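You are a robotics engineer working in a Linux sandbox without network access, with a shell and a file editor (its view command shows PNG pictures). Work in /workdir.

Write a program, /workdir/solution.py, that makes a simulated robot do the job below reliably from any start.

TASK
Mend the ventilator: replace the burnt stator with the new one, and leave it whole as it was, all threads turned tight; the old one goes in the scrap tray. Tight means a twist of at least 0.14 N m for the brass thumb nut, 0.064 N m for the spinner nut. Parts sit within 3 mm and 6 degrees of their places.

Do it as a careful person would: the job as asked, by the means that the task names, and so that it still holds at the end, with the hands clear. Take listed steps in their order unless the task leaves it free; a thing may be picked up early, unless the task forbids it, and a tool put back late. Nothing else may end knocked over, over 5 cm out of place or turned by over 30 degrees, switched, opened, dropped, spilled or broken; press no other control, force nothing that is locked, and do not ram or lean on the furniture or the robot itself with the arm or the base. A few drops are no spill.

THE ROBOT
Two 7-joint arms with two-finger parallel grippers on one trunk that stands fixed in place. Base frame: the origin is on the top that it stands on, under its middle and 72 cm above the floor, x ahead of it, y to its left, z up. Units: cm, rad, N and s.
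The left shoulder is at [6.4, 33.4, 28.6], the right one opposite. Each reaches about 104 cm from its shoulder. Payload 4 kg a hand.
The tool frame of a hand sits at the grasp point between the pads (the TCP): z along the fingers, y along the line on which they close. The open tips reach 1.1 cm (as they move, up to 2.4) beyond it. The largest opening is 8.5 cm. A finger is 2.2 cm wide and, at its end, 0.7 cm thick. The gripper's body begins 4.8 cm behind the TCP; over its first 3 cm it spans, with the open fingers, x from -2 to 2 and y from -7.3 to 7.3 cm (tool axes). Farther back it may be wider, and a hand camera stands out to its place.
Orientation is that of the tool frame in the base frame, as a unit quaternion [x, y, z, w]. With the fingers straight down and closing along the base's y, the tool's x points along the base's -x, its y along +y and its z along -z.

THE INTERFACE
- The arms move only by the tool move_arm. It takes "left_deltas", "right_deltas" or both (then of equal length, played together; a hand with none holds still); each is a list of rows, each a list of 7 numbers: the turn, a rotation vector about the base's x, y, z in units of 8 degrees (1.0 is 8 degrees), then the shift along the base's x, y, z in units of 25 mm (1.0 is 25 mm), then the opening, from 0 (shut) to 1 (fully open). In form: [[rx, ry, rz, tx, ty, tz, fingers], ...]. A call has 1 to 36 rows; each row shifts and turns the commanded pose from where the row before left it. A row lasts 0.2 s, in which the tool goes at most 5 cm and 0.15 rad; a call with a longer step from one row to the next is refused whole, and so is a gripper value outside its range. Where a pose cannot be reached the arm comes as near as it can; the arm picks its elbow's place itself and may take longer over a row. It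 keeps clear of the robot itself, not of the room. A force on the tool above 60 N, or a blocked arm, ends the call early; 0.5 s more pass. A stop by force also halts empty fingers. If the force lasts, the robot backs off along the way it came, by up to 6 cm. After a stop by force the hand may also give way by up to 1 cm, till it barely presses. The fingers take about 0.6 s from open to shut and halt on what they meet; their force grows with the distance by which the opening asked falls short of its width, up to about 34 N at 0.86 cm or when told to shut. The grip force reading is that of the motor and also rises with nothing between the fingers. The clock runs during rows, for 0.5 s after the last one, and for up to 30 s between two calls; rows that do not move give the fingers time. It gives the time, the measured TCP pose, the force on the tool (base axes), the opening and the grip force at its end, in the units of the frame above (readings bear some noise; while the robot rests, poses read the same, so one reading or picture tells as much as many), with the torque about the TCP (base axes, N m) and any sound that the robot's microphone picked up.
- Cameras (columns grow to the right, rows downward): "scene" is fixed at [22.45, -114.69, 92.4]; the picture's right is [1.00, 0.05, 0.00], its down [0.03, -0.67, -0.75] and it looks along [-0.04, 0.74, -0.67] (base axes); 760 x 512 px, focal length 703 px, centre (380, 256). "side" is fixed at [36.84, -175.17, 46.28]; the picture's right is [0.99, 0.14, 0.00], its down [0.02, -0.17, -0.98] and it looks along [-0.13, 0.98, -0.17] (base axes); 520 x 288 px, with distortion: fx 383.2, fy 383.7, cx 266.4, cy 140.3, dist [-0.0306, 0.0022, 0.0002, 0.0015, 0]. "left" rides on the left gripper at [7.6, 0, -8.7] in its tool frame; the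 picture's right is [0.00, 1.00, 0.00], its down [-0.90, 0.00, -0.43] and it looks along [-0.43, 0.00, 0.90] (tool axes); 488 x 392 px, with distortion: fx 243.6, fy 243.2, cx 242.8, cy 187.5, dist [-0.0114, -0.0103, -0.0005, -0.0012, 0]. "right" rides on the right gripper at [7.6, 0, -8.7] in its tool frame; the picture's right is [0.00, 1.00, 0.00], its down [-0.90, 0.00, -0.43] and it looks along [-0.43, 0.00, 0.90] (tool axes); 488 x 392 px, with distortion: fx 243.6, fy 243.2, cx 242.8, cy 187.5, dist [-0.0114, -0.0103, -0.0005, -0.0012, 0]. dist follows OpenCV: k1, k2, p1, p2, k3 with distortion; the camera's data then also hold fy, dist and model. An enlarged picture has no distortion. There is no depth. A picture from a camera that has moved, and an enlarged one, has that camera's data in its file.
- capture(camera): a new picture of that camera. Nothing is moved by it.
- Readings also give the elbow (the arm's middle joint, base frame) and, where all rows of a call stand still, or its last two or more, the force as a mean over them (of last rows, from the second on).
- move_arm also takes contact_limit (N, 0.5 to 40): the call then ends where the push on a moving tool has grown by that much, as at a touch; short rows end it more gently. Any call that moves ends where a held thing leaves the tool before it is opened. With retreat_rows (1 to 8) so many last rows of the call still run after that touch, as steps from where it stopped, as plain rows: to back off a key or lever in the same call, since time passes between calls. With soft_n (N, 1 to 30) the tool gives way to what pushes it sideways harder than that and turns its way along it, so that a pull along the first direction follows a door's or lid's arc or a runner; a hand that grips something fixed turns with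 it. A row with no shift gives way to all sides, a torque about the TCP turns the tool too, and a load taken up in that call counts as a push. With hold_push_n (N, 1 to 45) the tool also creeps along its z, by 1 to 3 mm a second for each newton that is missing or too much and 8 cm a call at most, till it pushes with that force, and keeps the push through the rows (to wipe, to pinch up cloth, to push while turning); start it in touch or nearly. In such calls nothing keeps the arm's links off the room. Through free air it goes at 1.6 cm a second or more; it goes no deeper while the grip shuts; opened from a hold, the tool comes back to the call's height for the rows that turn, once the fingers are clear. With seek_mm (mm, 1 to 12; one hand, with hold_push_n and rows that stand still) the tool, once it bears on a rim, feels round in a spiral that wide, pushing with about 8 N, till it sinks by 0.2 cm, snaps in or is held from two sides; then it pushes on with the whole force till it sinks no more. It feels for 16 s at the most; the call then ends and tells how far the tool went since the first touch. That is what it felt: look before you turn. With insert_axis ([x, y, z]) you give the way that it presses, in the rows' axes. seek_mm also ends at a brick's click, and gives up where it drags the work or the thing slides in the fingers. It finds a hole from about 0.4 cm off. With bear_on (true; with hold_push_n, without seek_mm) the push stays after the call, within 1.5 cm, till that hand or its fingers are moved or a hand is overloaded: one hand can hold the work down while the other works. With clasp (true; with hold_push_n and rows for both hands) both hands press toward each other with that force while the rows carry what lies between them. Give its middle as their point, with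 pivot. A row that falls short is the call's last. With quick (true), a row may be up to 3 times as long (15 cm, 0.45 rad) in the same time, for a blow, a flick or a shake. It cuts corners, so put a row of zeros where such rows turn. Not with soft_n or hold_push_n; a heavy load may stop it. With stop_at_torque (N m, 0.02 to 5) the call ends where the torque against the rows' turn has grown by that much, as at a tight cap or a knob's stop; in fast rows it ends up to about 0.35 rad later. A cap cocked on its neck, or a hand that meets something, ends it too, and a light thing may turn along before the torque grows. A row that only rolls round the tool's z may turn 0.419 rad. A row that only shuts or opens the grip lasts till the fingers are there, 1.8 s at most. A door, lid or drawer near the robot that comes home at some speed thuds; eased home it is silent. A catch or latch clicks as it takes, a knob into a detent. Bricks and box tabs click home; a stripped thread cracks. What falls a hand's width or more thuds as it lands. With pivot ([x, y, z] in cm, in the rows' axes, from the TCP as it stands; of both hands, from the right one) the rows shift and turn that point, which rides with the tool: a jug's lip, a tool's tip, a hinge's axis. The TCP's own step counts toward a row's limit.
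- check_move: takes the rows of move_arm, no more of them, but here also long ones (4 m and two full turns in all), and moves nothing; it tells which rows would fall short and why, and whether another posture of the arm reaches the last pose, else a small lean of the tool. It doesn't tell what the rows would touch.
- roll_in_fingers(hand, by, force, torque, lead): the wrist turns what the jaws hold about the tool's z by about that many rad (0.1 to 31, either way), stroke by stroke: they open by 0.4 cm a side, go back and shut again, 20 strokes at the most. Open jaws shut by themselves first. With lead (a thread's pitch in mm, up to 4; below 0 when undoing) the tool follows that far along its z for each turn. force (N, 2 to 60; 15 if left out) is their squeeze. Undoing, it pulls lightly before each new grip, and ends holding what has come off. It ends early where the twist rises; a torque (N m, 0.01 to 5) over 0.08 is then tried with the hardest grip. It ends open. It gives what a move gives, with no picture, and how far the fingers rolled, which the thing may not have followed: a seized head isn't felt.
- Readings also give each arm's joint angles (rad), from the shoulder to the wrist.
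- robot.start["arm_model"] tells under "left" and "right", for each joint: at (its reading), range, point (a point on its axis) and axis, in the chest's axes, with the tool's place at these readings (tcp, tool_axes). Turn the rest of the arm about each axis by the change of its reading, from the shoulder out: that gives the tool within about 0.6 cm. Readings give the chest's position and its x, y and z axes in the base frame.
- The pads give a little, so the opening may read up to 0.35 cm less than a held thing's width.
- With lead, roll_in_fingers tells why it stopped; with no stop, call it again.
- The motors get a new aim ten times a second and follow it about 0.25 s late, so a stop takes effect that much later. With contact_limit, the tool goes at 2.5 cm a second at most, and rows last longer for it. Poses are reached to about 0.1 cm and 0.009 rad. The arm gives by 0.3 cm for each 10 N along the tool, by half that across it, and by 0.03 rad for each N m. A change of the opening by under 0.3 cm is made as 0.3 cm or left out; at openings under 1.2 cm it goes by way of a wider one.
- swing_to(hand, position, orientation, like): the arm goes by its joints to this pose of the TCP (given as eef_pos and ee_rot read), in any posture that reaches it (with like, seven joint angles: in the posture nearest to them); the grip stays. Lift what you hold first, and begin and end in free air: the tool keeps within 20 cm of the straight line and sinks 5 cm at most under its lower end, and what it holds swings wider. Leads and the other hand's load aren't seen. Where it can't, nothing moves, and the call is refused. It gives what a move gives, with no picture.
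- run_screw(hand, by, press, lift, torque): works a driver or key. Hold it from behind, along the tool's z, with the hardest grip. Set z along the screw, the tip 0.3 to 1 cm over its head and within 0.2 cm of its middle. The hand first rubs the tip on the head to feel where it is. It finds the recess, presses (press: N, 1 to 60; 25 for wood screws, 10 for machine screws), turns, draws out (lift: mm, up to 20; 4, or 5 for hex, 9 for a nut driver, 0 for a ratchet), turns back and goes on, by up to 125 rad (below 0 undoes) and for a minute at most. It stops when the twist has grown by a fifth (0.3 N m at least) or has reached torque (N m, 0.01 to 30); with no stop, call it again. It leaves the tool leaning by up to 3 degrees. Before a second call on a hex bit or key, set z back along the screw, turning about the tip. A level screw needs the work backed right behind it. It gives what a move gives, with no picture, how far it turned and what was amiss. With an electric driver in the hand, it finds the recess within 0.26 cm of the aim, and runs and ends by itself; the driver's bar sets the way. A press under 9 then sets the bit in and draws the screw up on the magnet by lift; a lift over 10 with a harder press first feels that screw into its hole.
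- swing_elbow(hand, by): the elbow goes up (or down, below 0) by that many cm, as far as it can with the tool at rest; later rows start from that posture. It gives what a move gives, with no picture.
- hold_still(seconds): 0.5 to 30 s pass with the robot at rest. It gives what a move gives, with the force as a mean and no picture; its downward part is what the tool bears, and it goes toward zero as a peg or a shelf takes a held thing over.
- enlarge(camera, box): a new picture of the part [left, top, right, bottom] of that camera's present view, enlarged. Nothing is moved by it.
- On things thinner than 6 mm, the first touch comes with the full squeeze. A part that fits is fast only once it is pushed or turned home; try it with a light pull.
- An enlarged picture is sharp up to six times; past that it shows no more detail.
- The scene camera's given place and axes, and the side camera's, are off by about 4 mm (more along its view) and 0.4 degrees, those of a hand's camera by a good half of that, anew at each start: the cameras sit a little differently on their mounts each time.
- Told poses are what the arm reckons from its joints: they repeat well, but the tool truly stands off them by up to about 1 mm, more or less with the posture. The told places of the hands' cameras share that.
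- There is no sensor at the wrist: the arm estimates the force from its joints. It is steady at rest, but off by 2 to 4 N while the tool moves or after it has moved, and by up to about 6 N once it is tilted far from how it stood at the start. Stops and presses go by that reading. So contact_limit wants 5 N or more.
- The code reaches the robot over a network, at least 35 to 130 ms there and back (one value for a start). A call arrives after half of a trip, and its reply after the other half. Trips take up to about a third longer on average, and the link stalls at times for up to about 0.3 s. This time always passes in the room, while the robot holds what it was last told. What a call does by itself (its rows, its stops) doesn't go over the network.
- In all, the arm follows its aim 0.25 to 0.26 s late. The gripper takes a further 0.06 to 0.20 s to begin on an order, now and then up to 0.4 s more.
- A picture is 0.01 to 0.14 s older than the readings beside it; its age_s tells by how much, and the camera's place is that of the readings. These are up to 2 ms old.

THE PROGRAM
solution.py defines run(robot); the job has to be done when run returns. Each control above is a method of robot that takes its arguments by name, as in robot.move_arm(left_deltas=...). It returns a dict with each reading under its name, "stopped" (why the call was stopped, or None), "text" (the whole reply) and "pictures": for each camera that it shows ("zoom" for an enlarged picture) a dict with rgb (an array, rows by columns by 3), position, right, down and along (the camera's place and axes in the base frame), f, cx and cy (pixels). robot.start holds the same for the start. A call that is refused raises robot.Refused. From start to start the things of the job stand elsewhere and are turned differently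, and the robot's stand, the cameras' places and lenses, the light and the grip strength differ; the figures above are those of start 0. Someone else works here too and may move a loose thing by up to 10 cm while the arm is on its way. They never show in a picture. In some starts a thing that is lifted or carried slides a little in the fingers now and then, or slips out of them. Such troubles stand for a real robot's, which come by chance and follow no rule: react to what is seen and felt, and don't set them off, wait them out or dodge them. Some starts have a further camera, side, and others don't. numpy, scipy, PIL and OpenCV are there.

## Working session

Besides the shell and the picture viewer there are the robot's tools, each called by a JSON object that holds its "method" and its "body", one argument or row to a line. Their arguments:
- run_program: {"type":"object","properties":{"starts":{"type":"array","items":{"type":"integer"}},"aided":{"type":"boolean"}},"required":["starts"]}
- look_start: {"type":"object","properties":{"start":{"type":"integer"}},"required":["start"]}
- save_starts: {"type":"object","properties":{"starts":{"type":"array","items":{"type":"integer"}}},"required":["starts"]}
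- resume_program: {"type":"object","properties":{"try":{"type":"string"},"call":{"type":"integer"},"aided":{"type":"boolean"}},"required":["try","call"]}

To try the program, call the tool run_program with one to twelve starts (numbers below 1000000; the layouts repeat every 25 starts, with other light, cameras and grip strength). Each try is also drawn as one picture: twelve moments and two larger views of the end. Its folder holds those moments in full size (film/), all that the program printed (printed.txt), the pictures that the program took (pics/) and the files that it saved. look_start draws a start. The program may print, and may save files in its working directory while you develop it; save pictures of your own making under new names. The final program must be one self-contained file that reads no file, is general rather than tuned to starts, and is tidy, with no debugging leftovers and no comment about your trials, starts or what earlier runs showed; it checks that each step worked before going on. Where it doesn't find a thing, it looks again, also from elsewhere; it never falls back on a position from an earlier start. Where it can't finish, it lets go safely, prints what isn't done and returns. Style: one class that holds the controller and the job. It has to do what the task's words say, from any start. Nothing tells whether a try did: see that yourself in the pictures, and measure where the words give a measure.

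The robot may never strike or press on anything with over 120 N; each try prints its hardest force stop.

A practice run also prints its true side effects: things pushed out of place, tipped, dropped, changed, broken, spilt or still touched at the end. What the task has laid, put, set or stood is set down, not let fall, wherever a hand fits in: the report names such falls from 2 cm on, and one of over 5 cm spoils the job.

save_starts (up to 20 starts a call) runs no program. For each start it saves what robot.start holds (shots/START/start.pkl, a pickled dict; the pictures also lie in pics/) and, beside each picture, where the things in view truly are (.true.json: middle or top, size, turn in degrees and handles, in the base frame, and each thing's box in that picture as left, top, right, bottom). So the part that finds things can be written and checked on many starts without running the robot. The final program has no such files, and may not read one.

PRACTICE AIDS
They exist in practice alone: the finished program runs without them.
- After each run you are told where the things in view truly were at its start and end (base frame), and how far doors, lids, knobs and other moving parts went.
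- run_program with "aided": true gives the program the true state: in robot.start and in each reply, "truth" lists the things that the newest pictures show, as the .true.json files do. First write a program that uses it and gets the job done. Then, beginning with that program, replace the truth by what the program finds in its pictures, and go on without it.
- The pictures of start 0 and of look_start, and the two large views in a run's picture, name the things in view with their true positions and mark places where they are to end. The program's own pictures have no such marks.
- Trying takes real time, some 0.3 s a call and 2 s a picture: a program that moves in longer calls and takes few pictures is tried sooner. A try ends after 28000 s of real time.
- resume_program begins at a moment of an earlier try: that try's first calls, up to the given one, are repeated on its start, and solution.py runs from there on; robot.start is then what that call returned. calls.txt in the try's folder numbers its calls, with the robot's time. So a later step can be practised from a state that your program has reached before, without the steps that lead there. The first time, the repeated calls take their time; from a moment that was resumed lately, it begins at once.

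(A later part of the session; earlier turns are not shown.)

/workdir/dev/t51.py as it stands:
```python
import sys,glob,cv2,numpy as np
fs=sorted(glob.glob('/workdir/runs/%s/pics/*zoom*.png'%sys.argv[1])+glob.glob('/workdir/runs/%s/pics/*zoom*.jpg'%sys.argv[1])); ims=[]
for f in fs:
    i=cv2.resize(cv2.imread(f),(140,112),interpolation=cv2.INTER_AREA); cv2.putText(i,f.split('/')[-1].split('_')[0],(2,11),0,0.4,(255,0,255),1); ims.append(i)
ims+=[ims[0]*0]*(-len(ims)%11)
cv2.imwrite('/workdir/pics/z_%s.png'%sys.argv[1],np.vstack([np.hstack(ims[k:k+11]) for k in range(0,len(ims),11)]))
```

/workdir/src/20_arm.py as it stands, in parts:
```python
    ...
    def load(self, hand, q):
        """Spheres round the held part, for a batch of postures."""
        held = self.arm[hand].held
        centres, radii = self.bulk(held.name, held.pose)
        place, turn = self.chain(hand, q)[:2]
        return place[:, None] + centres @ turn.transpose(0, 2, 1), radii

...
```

View /workdir/runs/051_start124/film.png

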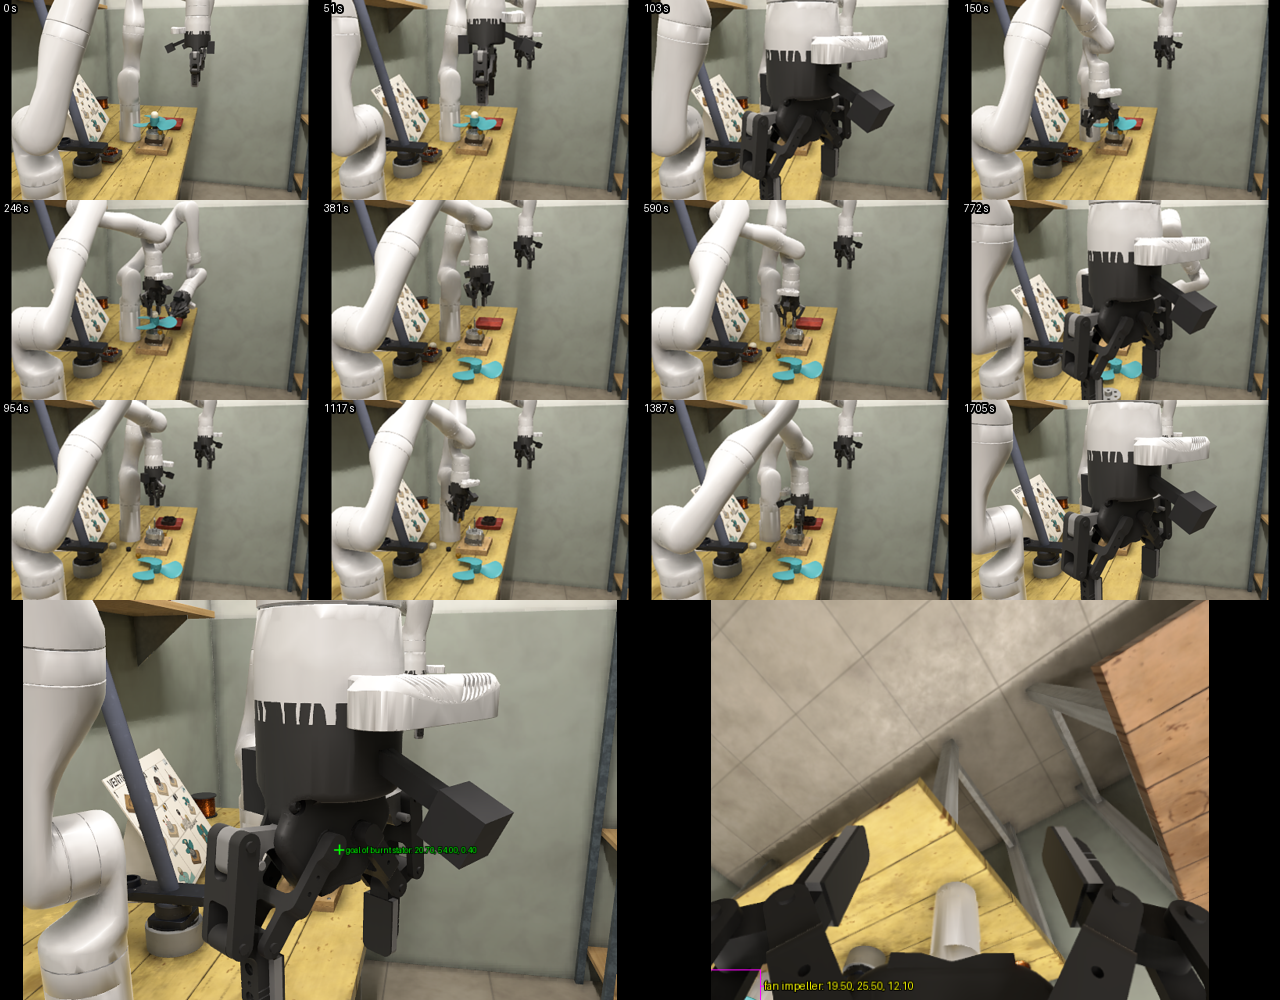

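```bash
cd /workdir && for s in 124 125 126 127 128 129 130 131 132 133 134 135; do python3 dev/t51.py 051_start$s; echo $s $(ls runs/051_start$s/pics/*zoom*.png runs/051_start$s/pics/*zoom*.jpg 2>/dev/null | wc -l) rolls $(grep -c roll_in runs/051_start$s/calls.txt); done
```

```text
124 74 rolls 5
125 67 rolls 5
126 58 rolls 5
127 58 rolls 4
128 65 rolls 4
129 61 rolls 4
130 60 rolls 5
131 58 rolls 5
132 59 rolls 4
133 58 rolls 4
134 58 rolls 5
135 58 rolls 4
```

View /workdir/pics/z_051_start124.png

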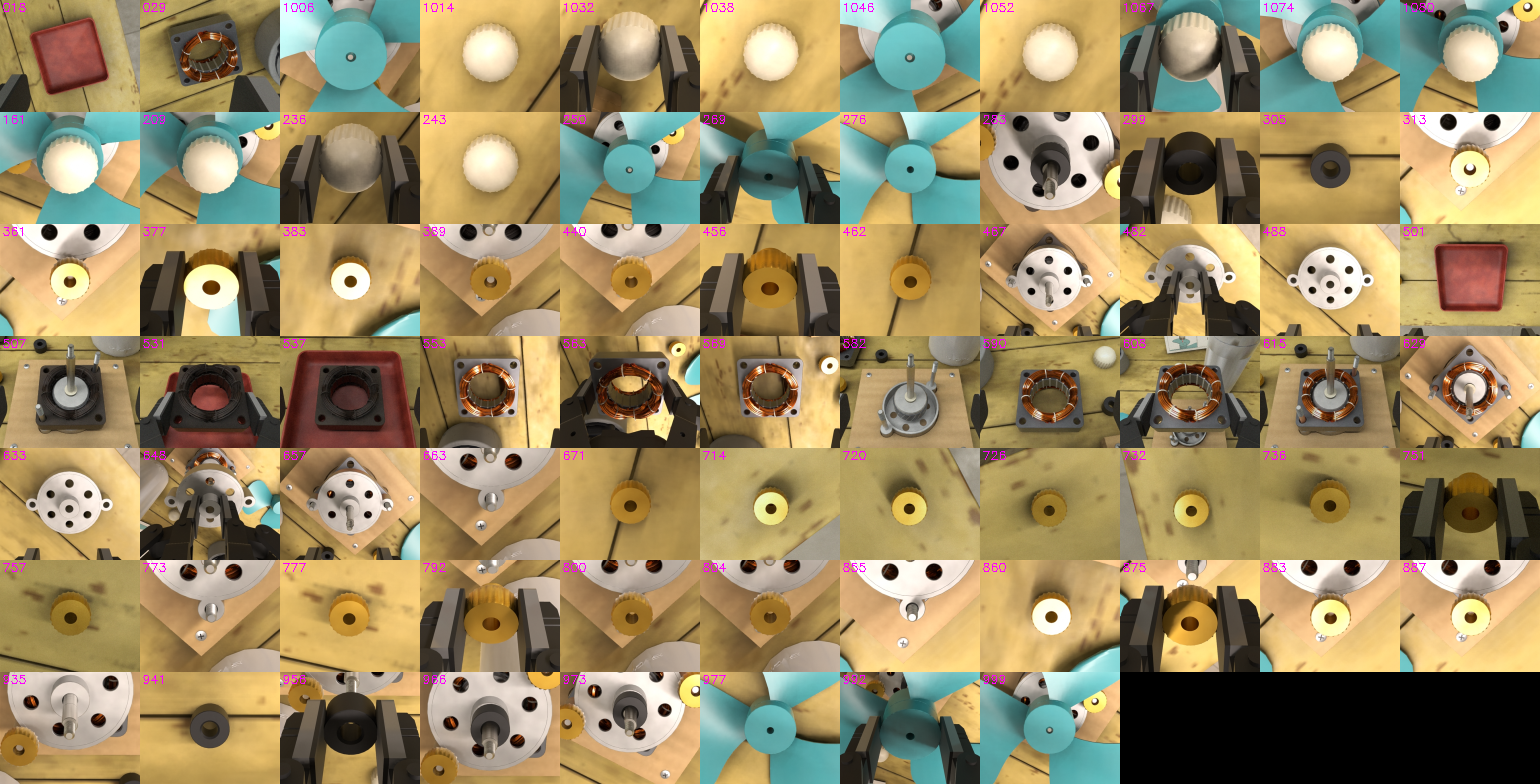

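View /workdir/pics/z_051_start125.png

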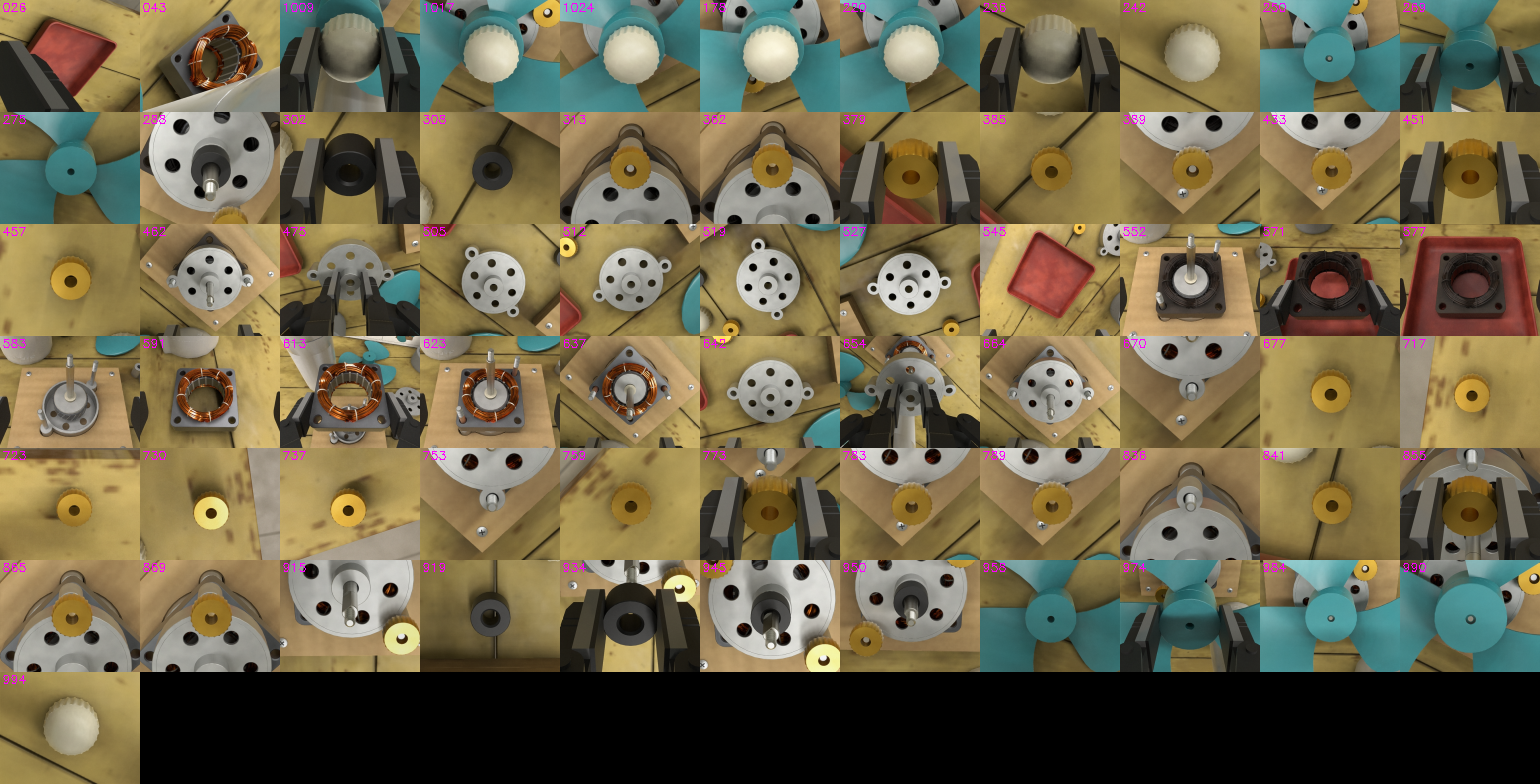

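View /workdir/pics/z_051_start128.png

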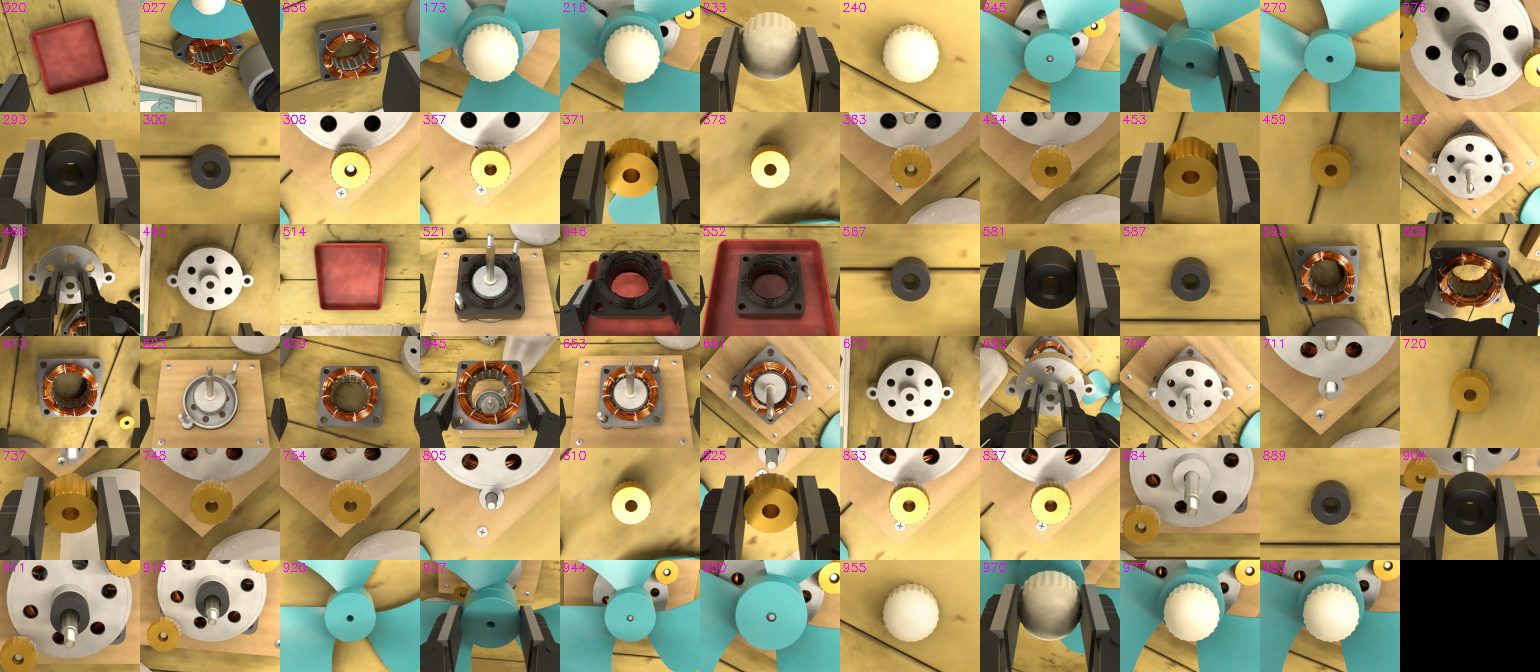

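View /workdir/pics/z_051_start129.png

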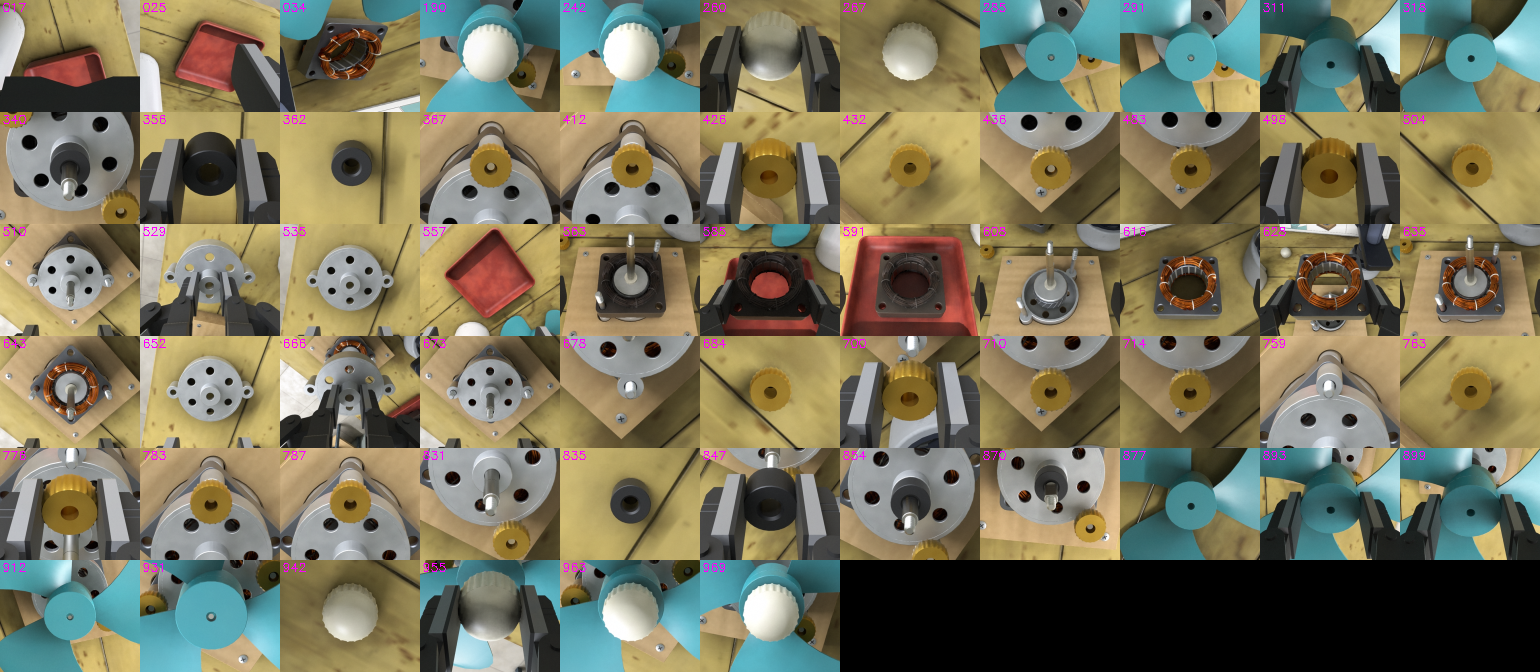

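View /workdir/pics/z_051_start130.png

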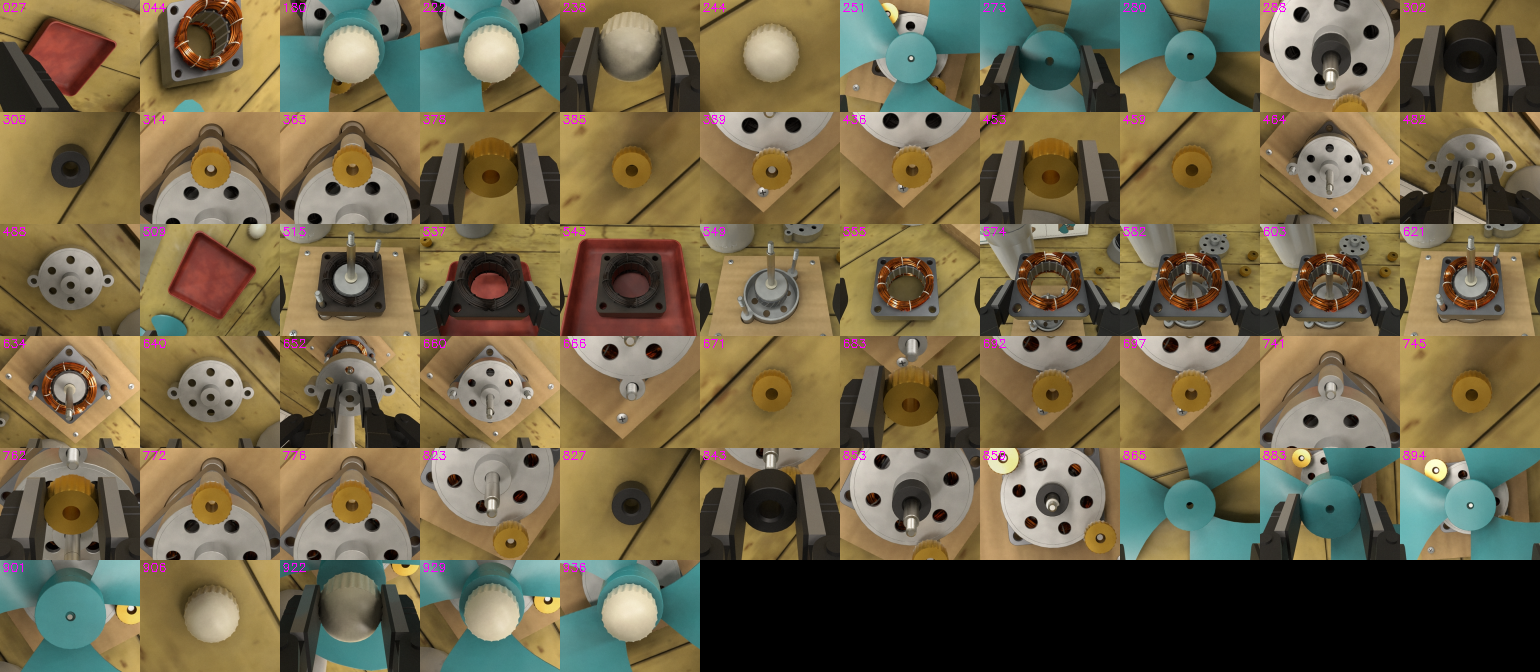

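View /workdir/pics/z_051_start132.png

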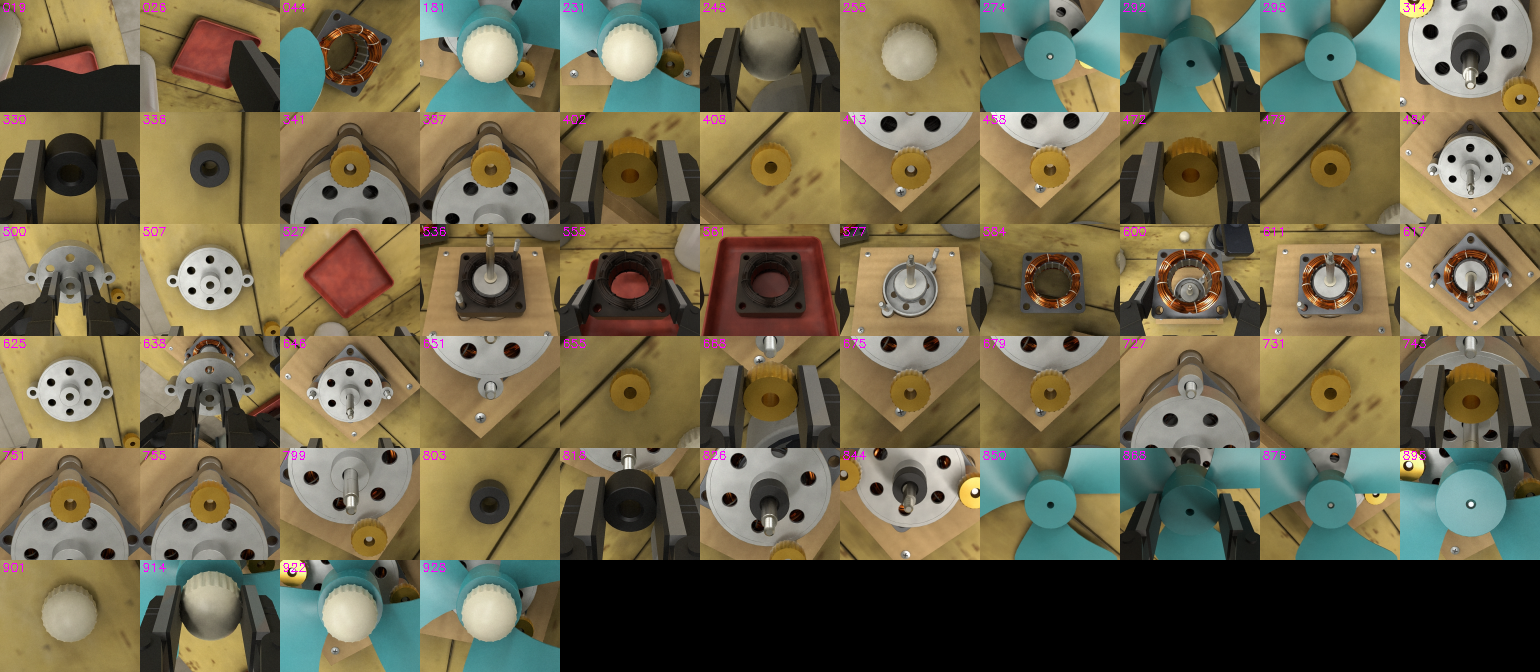

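```bash
cd /workdir && ls runs/051_start124/pics | sed -n 1,12p; ls runs/051_start124/pics | wc -l; f=$(ls runs/051_start124/pics/671*json); cat $f | head -c 900; echo; python3 - <<'E'
import glob,json,os
for s,lo,hi in ((124,660,760),(125,460,530),(125,668,775)):
    print('==',s)
    fs=sorted(glob.glob(f'/workdir/runs/051_start{s}/pics/*.json'),key=lambda f:int(os.path.basename(f).split('_')[0]))
    calls=[l.split() for l in open(f'/workdir/runs/051_start{s}/calls.txt')]
    pc=[c for c in calls if c[3] in('capture','enlarge')]
    fs=[f for f in fs if int(os.path.basename(f).split('_')[0])>0 and 'true' not in f]
    print(len(fs),len(pc))
    for f,c in zip(fs,pc):
        n=int(os.path.basename(f).split('_')[0])
        if lo<=n<=hi:
            j=json.load(open(f)); print(os.path.basename(f),c[0],c[1],[round(x,1) for x in j['position']])
E
```

```text
000_left.json
000_left.png
000_right.json
000_right.png
000_scene.json
000_scene.png
000_side.json
000_side.png
016_left.json
016_left.png
018_zoom.json
018_zoom.png
242
{"position": [23.27, 29.12, 22.18], "right": [-0.9673, -0.2535, -0.0035], "down": [-0.218, 0.8243, 0.5225], "along": [-0.1295, 0.5062, -0.8526], "f": 1448.3, "cx": 248.2, "cy": 410.4, "age_s": 0.051}
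== 124
117 117
663_zoom.json 608 961.8 [22.6, 21.6, 29.6]
671_zoom.json 616 967.1 [23.3, 29.1, 22.2]
693_left.json 638 995.7 [15.2, 42.7, 29.6]
697_left.json 642 999.8 [24.7, 44.5, 29.7]
701_left.json 646 1004.1 [28.2, 35.4, 29.6]
707_left.json 651 1010.4 [19.9, 30.4, 29.6]
712_left.json 656 1023.1 [23.9, 43.0, 25.5]
714_zoom.json 658 1024.2 [23.9, 43.0, 25.5]
718_left.json 662 1028.4 [33.4, 44.9, 25.4]
720_zoom.json 664 1029.5 [33.4, 44.9, 25.4]
724_left.json 668 1033.6 [36.8, 35.8, 25.4]
726_zoom.json 670 1034.7 [36.8, 35.8, 25.4]
730_left.json 674 1038.8 [28.5, 30.8, 25.4]
732_zoom.json 676 1039.9 [28.5, 30.8, 25.4]
736_zoom.json 680 1052.6 [38.4, 40.7, 21.8]
751_zoom.json 694 1069.1 [21.8, -3.1, 15.3]
757_zoom.json 700 1077.2 [22.3, -3.1, 21.8]
== 125
117 117
462_zoom.json 413 739.4 [24.5, -19.6, 29.6]
475_zoom.json 426 759.7 [20.8, -11.9, 17.8]
485_left.json 435 772.5 [19.3, -5.0, 33.4]
489_left.json 439 776.9 [19.4, -14.8, 33.4]
494_left.json 444 783.2 [9.8, -16.5, 33.4]
498_left.json 448 787.6 [6.4, -7.4, 33.3]
503_left.json 453 798.1 [19.1, -4.8, 29.2]
505_zoom.json 455 799.4 [19.1, -4.8, 29.2]
510_left.json 459 803.6 [19.2, -14.5, 29.2]
512_zoom.json 461 804.8 [19.2, -14.5, 29.2]
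517_left.json 466 810.4 [9.7, -16.3, 29.2]
519_zoom.json 468 811.6 [9.7, -16.3, 29.2]
525_left.json 474 819.1 [6.3, -7.2, 29.2]
527_zoom.json 476 820.5 [6.3, -7.2, 29.2]
== 125
117 117
670_zoom.json 615 1044.9 [21.8, -27.2, 30.1]
677_zoom.json 621 1050.2 [30.6, -21.8, 22.6]
698_right.json 642 1076.6 [29.9, -22.1, 29.7]
702_right.json 646 1081.1 [36.1, -14.6, 29.7]
706_right.json 650 1085.7 [29.9, -7.1, 29.8]
710_right.json 654 1090.3 [21.4, -11.9, 29.7]
715_right.json 658 1101.5 [31.8, -15.3, 25.5]
717_zoom.json 660 1102.8 [31.8, -15.3, 25.4]
721_right.json 664 1108.2 [38.0, -7.6, 25.5]
723_zoom.json 666 1109.4 [38.0, -7.6, 25.5]
728_right.json 671 1115.4 [31.7, -0.2, 25.5]
730_zoom.json 673 1116.6 [31.7, -0.2, 25.5]
735_right.json 678 1122.6 [23.3, -5.1, 25.5]
737_zoom.json 680 1123.9 [23.3, -5.1, 25.5]
753_zoom.json 696 1153.9 [21.6, -27.2, 30.1]
759_zoom.json 702 1159.0 [35.9, -12.9, 22.8]
773_zoom.json 715 1174.5 [21.7, -27.1, 22.4]
```

```bash
cd /workdir && sed -n 614,640p runs/051_start124/calls.txt | tr '\n' ';'; echo; echo; sed -n 619,643p runs/051_start125/calls.txt | tr '\n' ';'; echo; echo; sed -n 424,436p runs/051_start125/calls.txt | tr '\n' ';'; echo; echo normal take; sed -n 700,716p runs/051_start125/calls.txt | tr '\n' ';'; echo; echo normal set down;  sed -n 692,701p runs/051_start124/calls.txt | tr '\n' ';'; python3 - <<'E'
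import cv2,numpy as np
ims=[cv2.imread(f) for f in ('/workdir/runs/051_start124/pics/693_left.png','/workdir/runs/051_start124/pics/707_left.png','/workdir/runs/051_start125/pics/698_right.png','/workdir/runs/051_start125/pics/710_right.png','/workdir/runs/051_start125/pics/475_zoom.png','/workdir/runs/051_start130/pics/482_zoom.png')]
ims=[cv2.resize(i,(488,392)) for i in ims]
cv2.imwrite('/workdir/pics/slip_051.png',np.vstack([np.hstack(ims[:3]),np.hstack(ims[3:])]))
E
```

```text
614 966.0 s swing_elbow;615 967.0 s hold_still;616 967.1 s enlarge;617 967.2 s check_move;618 968.1 s move_arm;619 971.5 s move_arm;620 972.2 s move_arm;621 973.0 s move_arm;622 974.1 s move_arm;623 975.1 s move_arm;624 977.0 s move_arm;625 977.9 s swing_elbow;626 978.0 s check_move;627 981.0 s move_arm;628 981.8 s swing_elbow;629 981.9 s check_move;630 984.6 s move_arm;631 984.6 s check_move;632 987.3 s move_arm;633 988.5 s move_arm;634 990.1 s swing_to;635 990.2 s check_move;636 994.6 s move_arm;637 995.6 s hold_still;638 995.7 s capture;639 995.8 s check_move;640 998.7 s move_arm;

619 1049.0 s swing_elbow;620 1050.0 s hold_still;621 1050.2 s enlarge;622 1050.4 s check_move;623 1051.4 s move_arm;624 1054.8 s move_arm;625 1055.7 s move_arm;626 1056.5 s move_arm;627 1057.5 s move_arm;628 1058.7 s move_arm;629 1060.5 s move_arm;630 1061.5 s swing_elbow;631 1061.6 s check_move;632 1064.7 s move_arm;633 1064.8 s check_move;634 1067.6 s move_arm;635 1068.8 s move_arm;636 1070.8 s swing_to;637 1071.0 s check_move;638 1073.5 s move_arm;639 1073.6 s check_move;640 1075.4 s move_arm;641 1076.5 s hold_still;642 1076.6 s capture;643 1076.8 s check_move;

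424 758.5 s move_arm;425 759.6 s hold_still;426 759.7 s enlarge;427 761.2 s move_arm;428 764.2 s move_arm;429 765.4 s move_arm;430 767.6 s move_arm;431 767.8 s check_move;432 770.0 s move_arm;433 771.2 s move_arm;434 772.4 s hold_still;435 772.5 s capture;436 772.7 s check_move;
normal take
700 1157.7 s swing_elbow;701 1158.9 s hold_still;702 1159.0 s enlarge;703 1159.2 s check_move;704 1160.2 s move_arm;705 1163.6 s move_arm;706 1164.4 s move_arm;707 1165.6 s move_arm;708 1166.9 s move_arm;709 1168.3 s move_arm;710 1169.2 s swing_elbow;711 1169.5 s check_move;712 1172.3 s move_arm;713 1173.2 s swing_elbow;714 1174.3 s hold_still;715 1174.5 s enlarge;716 1175.5 s move_arm;
normal set down
692 1068.0 s move_arm;693 1069.0 s hold_still;694 1069.1 s enlarge;695 1070.2 s move_arm;696 1073.1 s move_arm;697 1074.0 s move_arm;698 1076.2 s move_arm;699 1077.2 s hold_still;700 1077.2 s enlarge;701 1077.6 s check_move;
```

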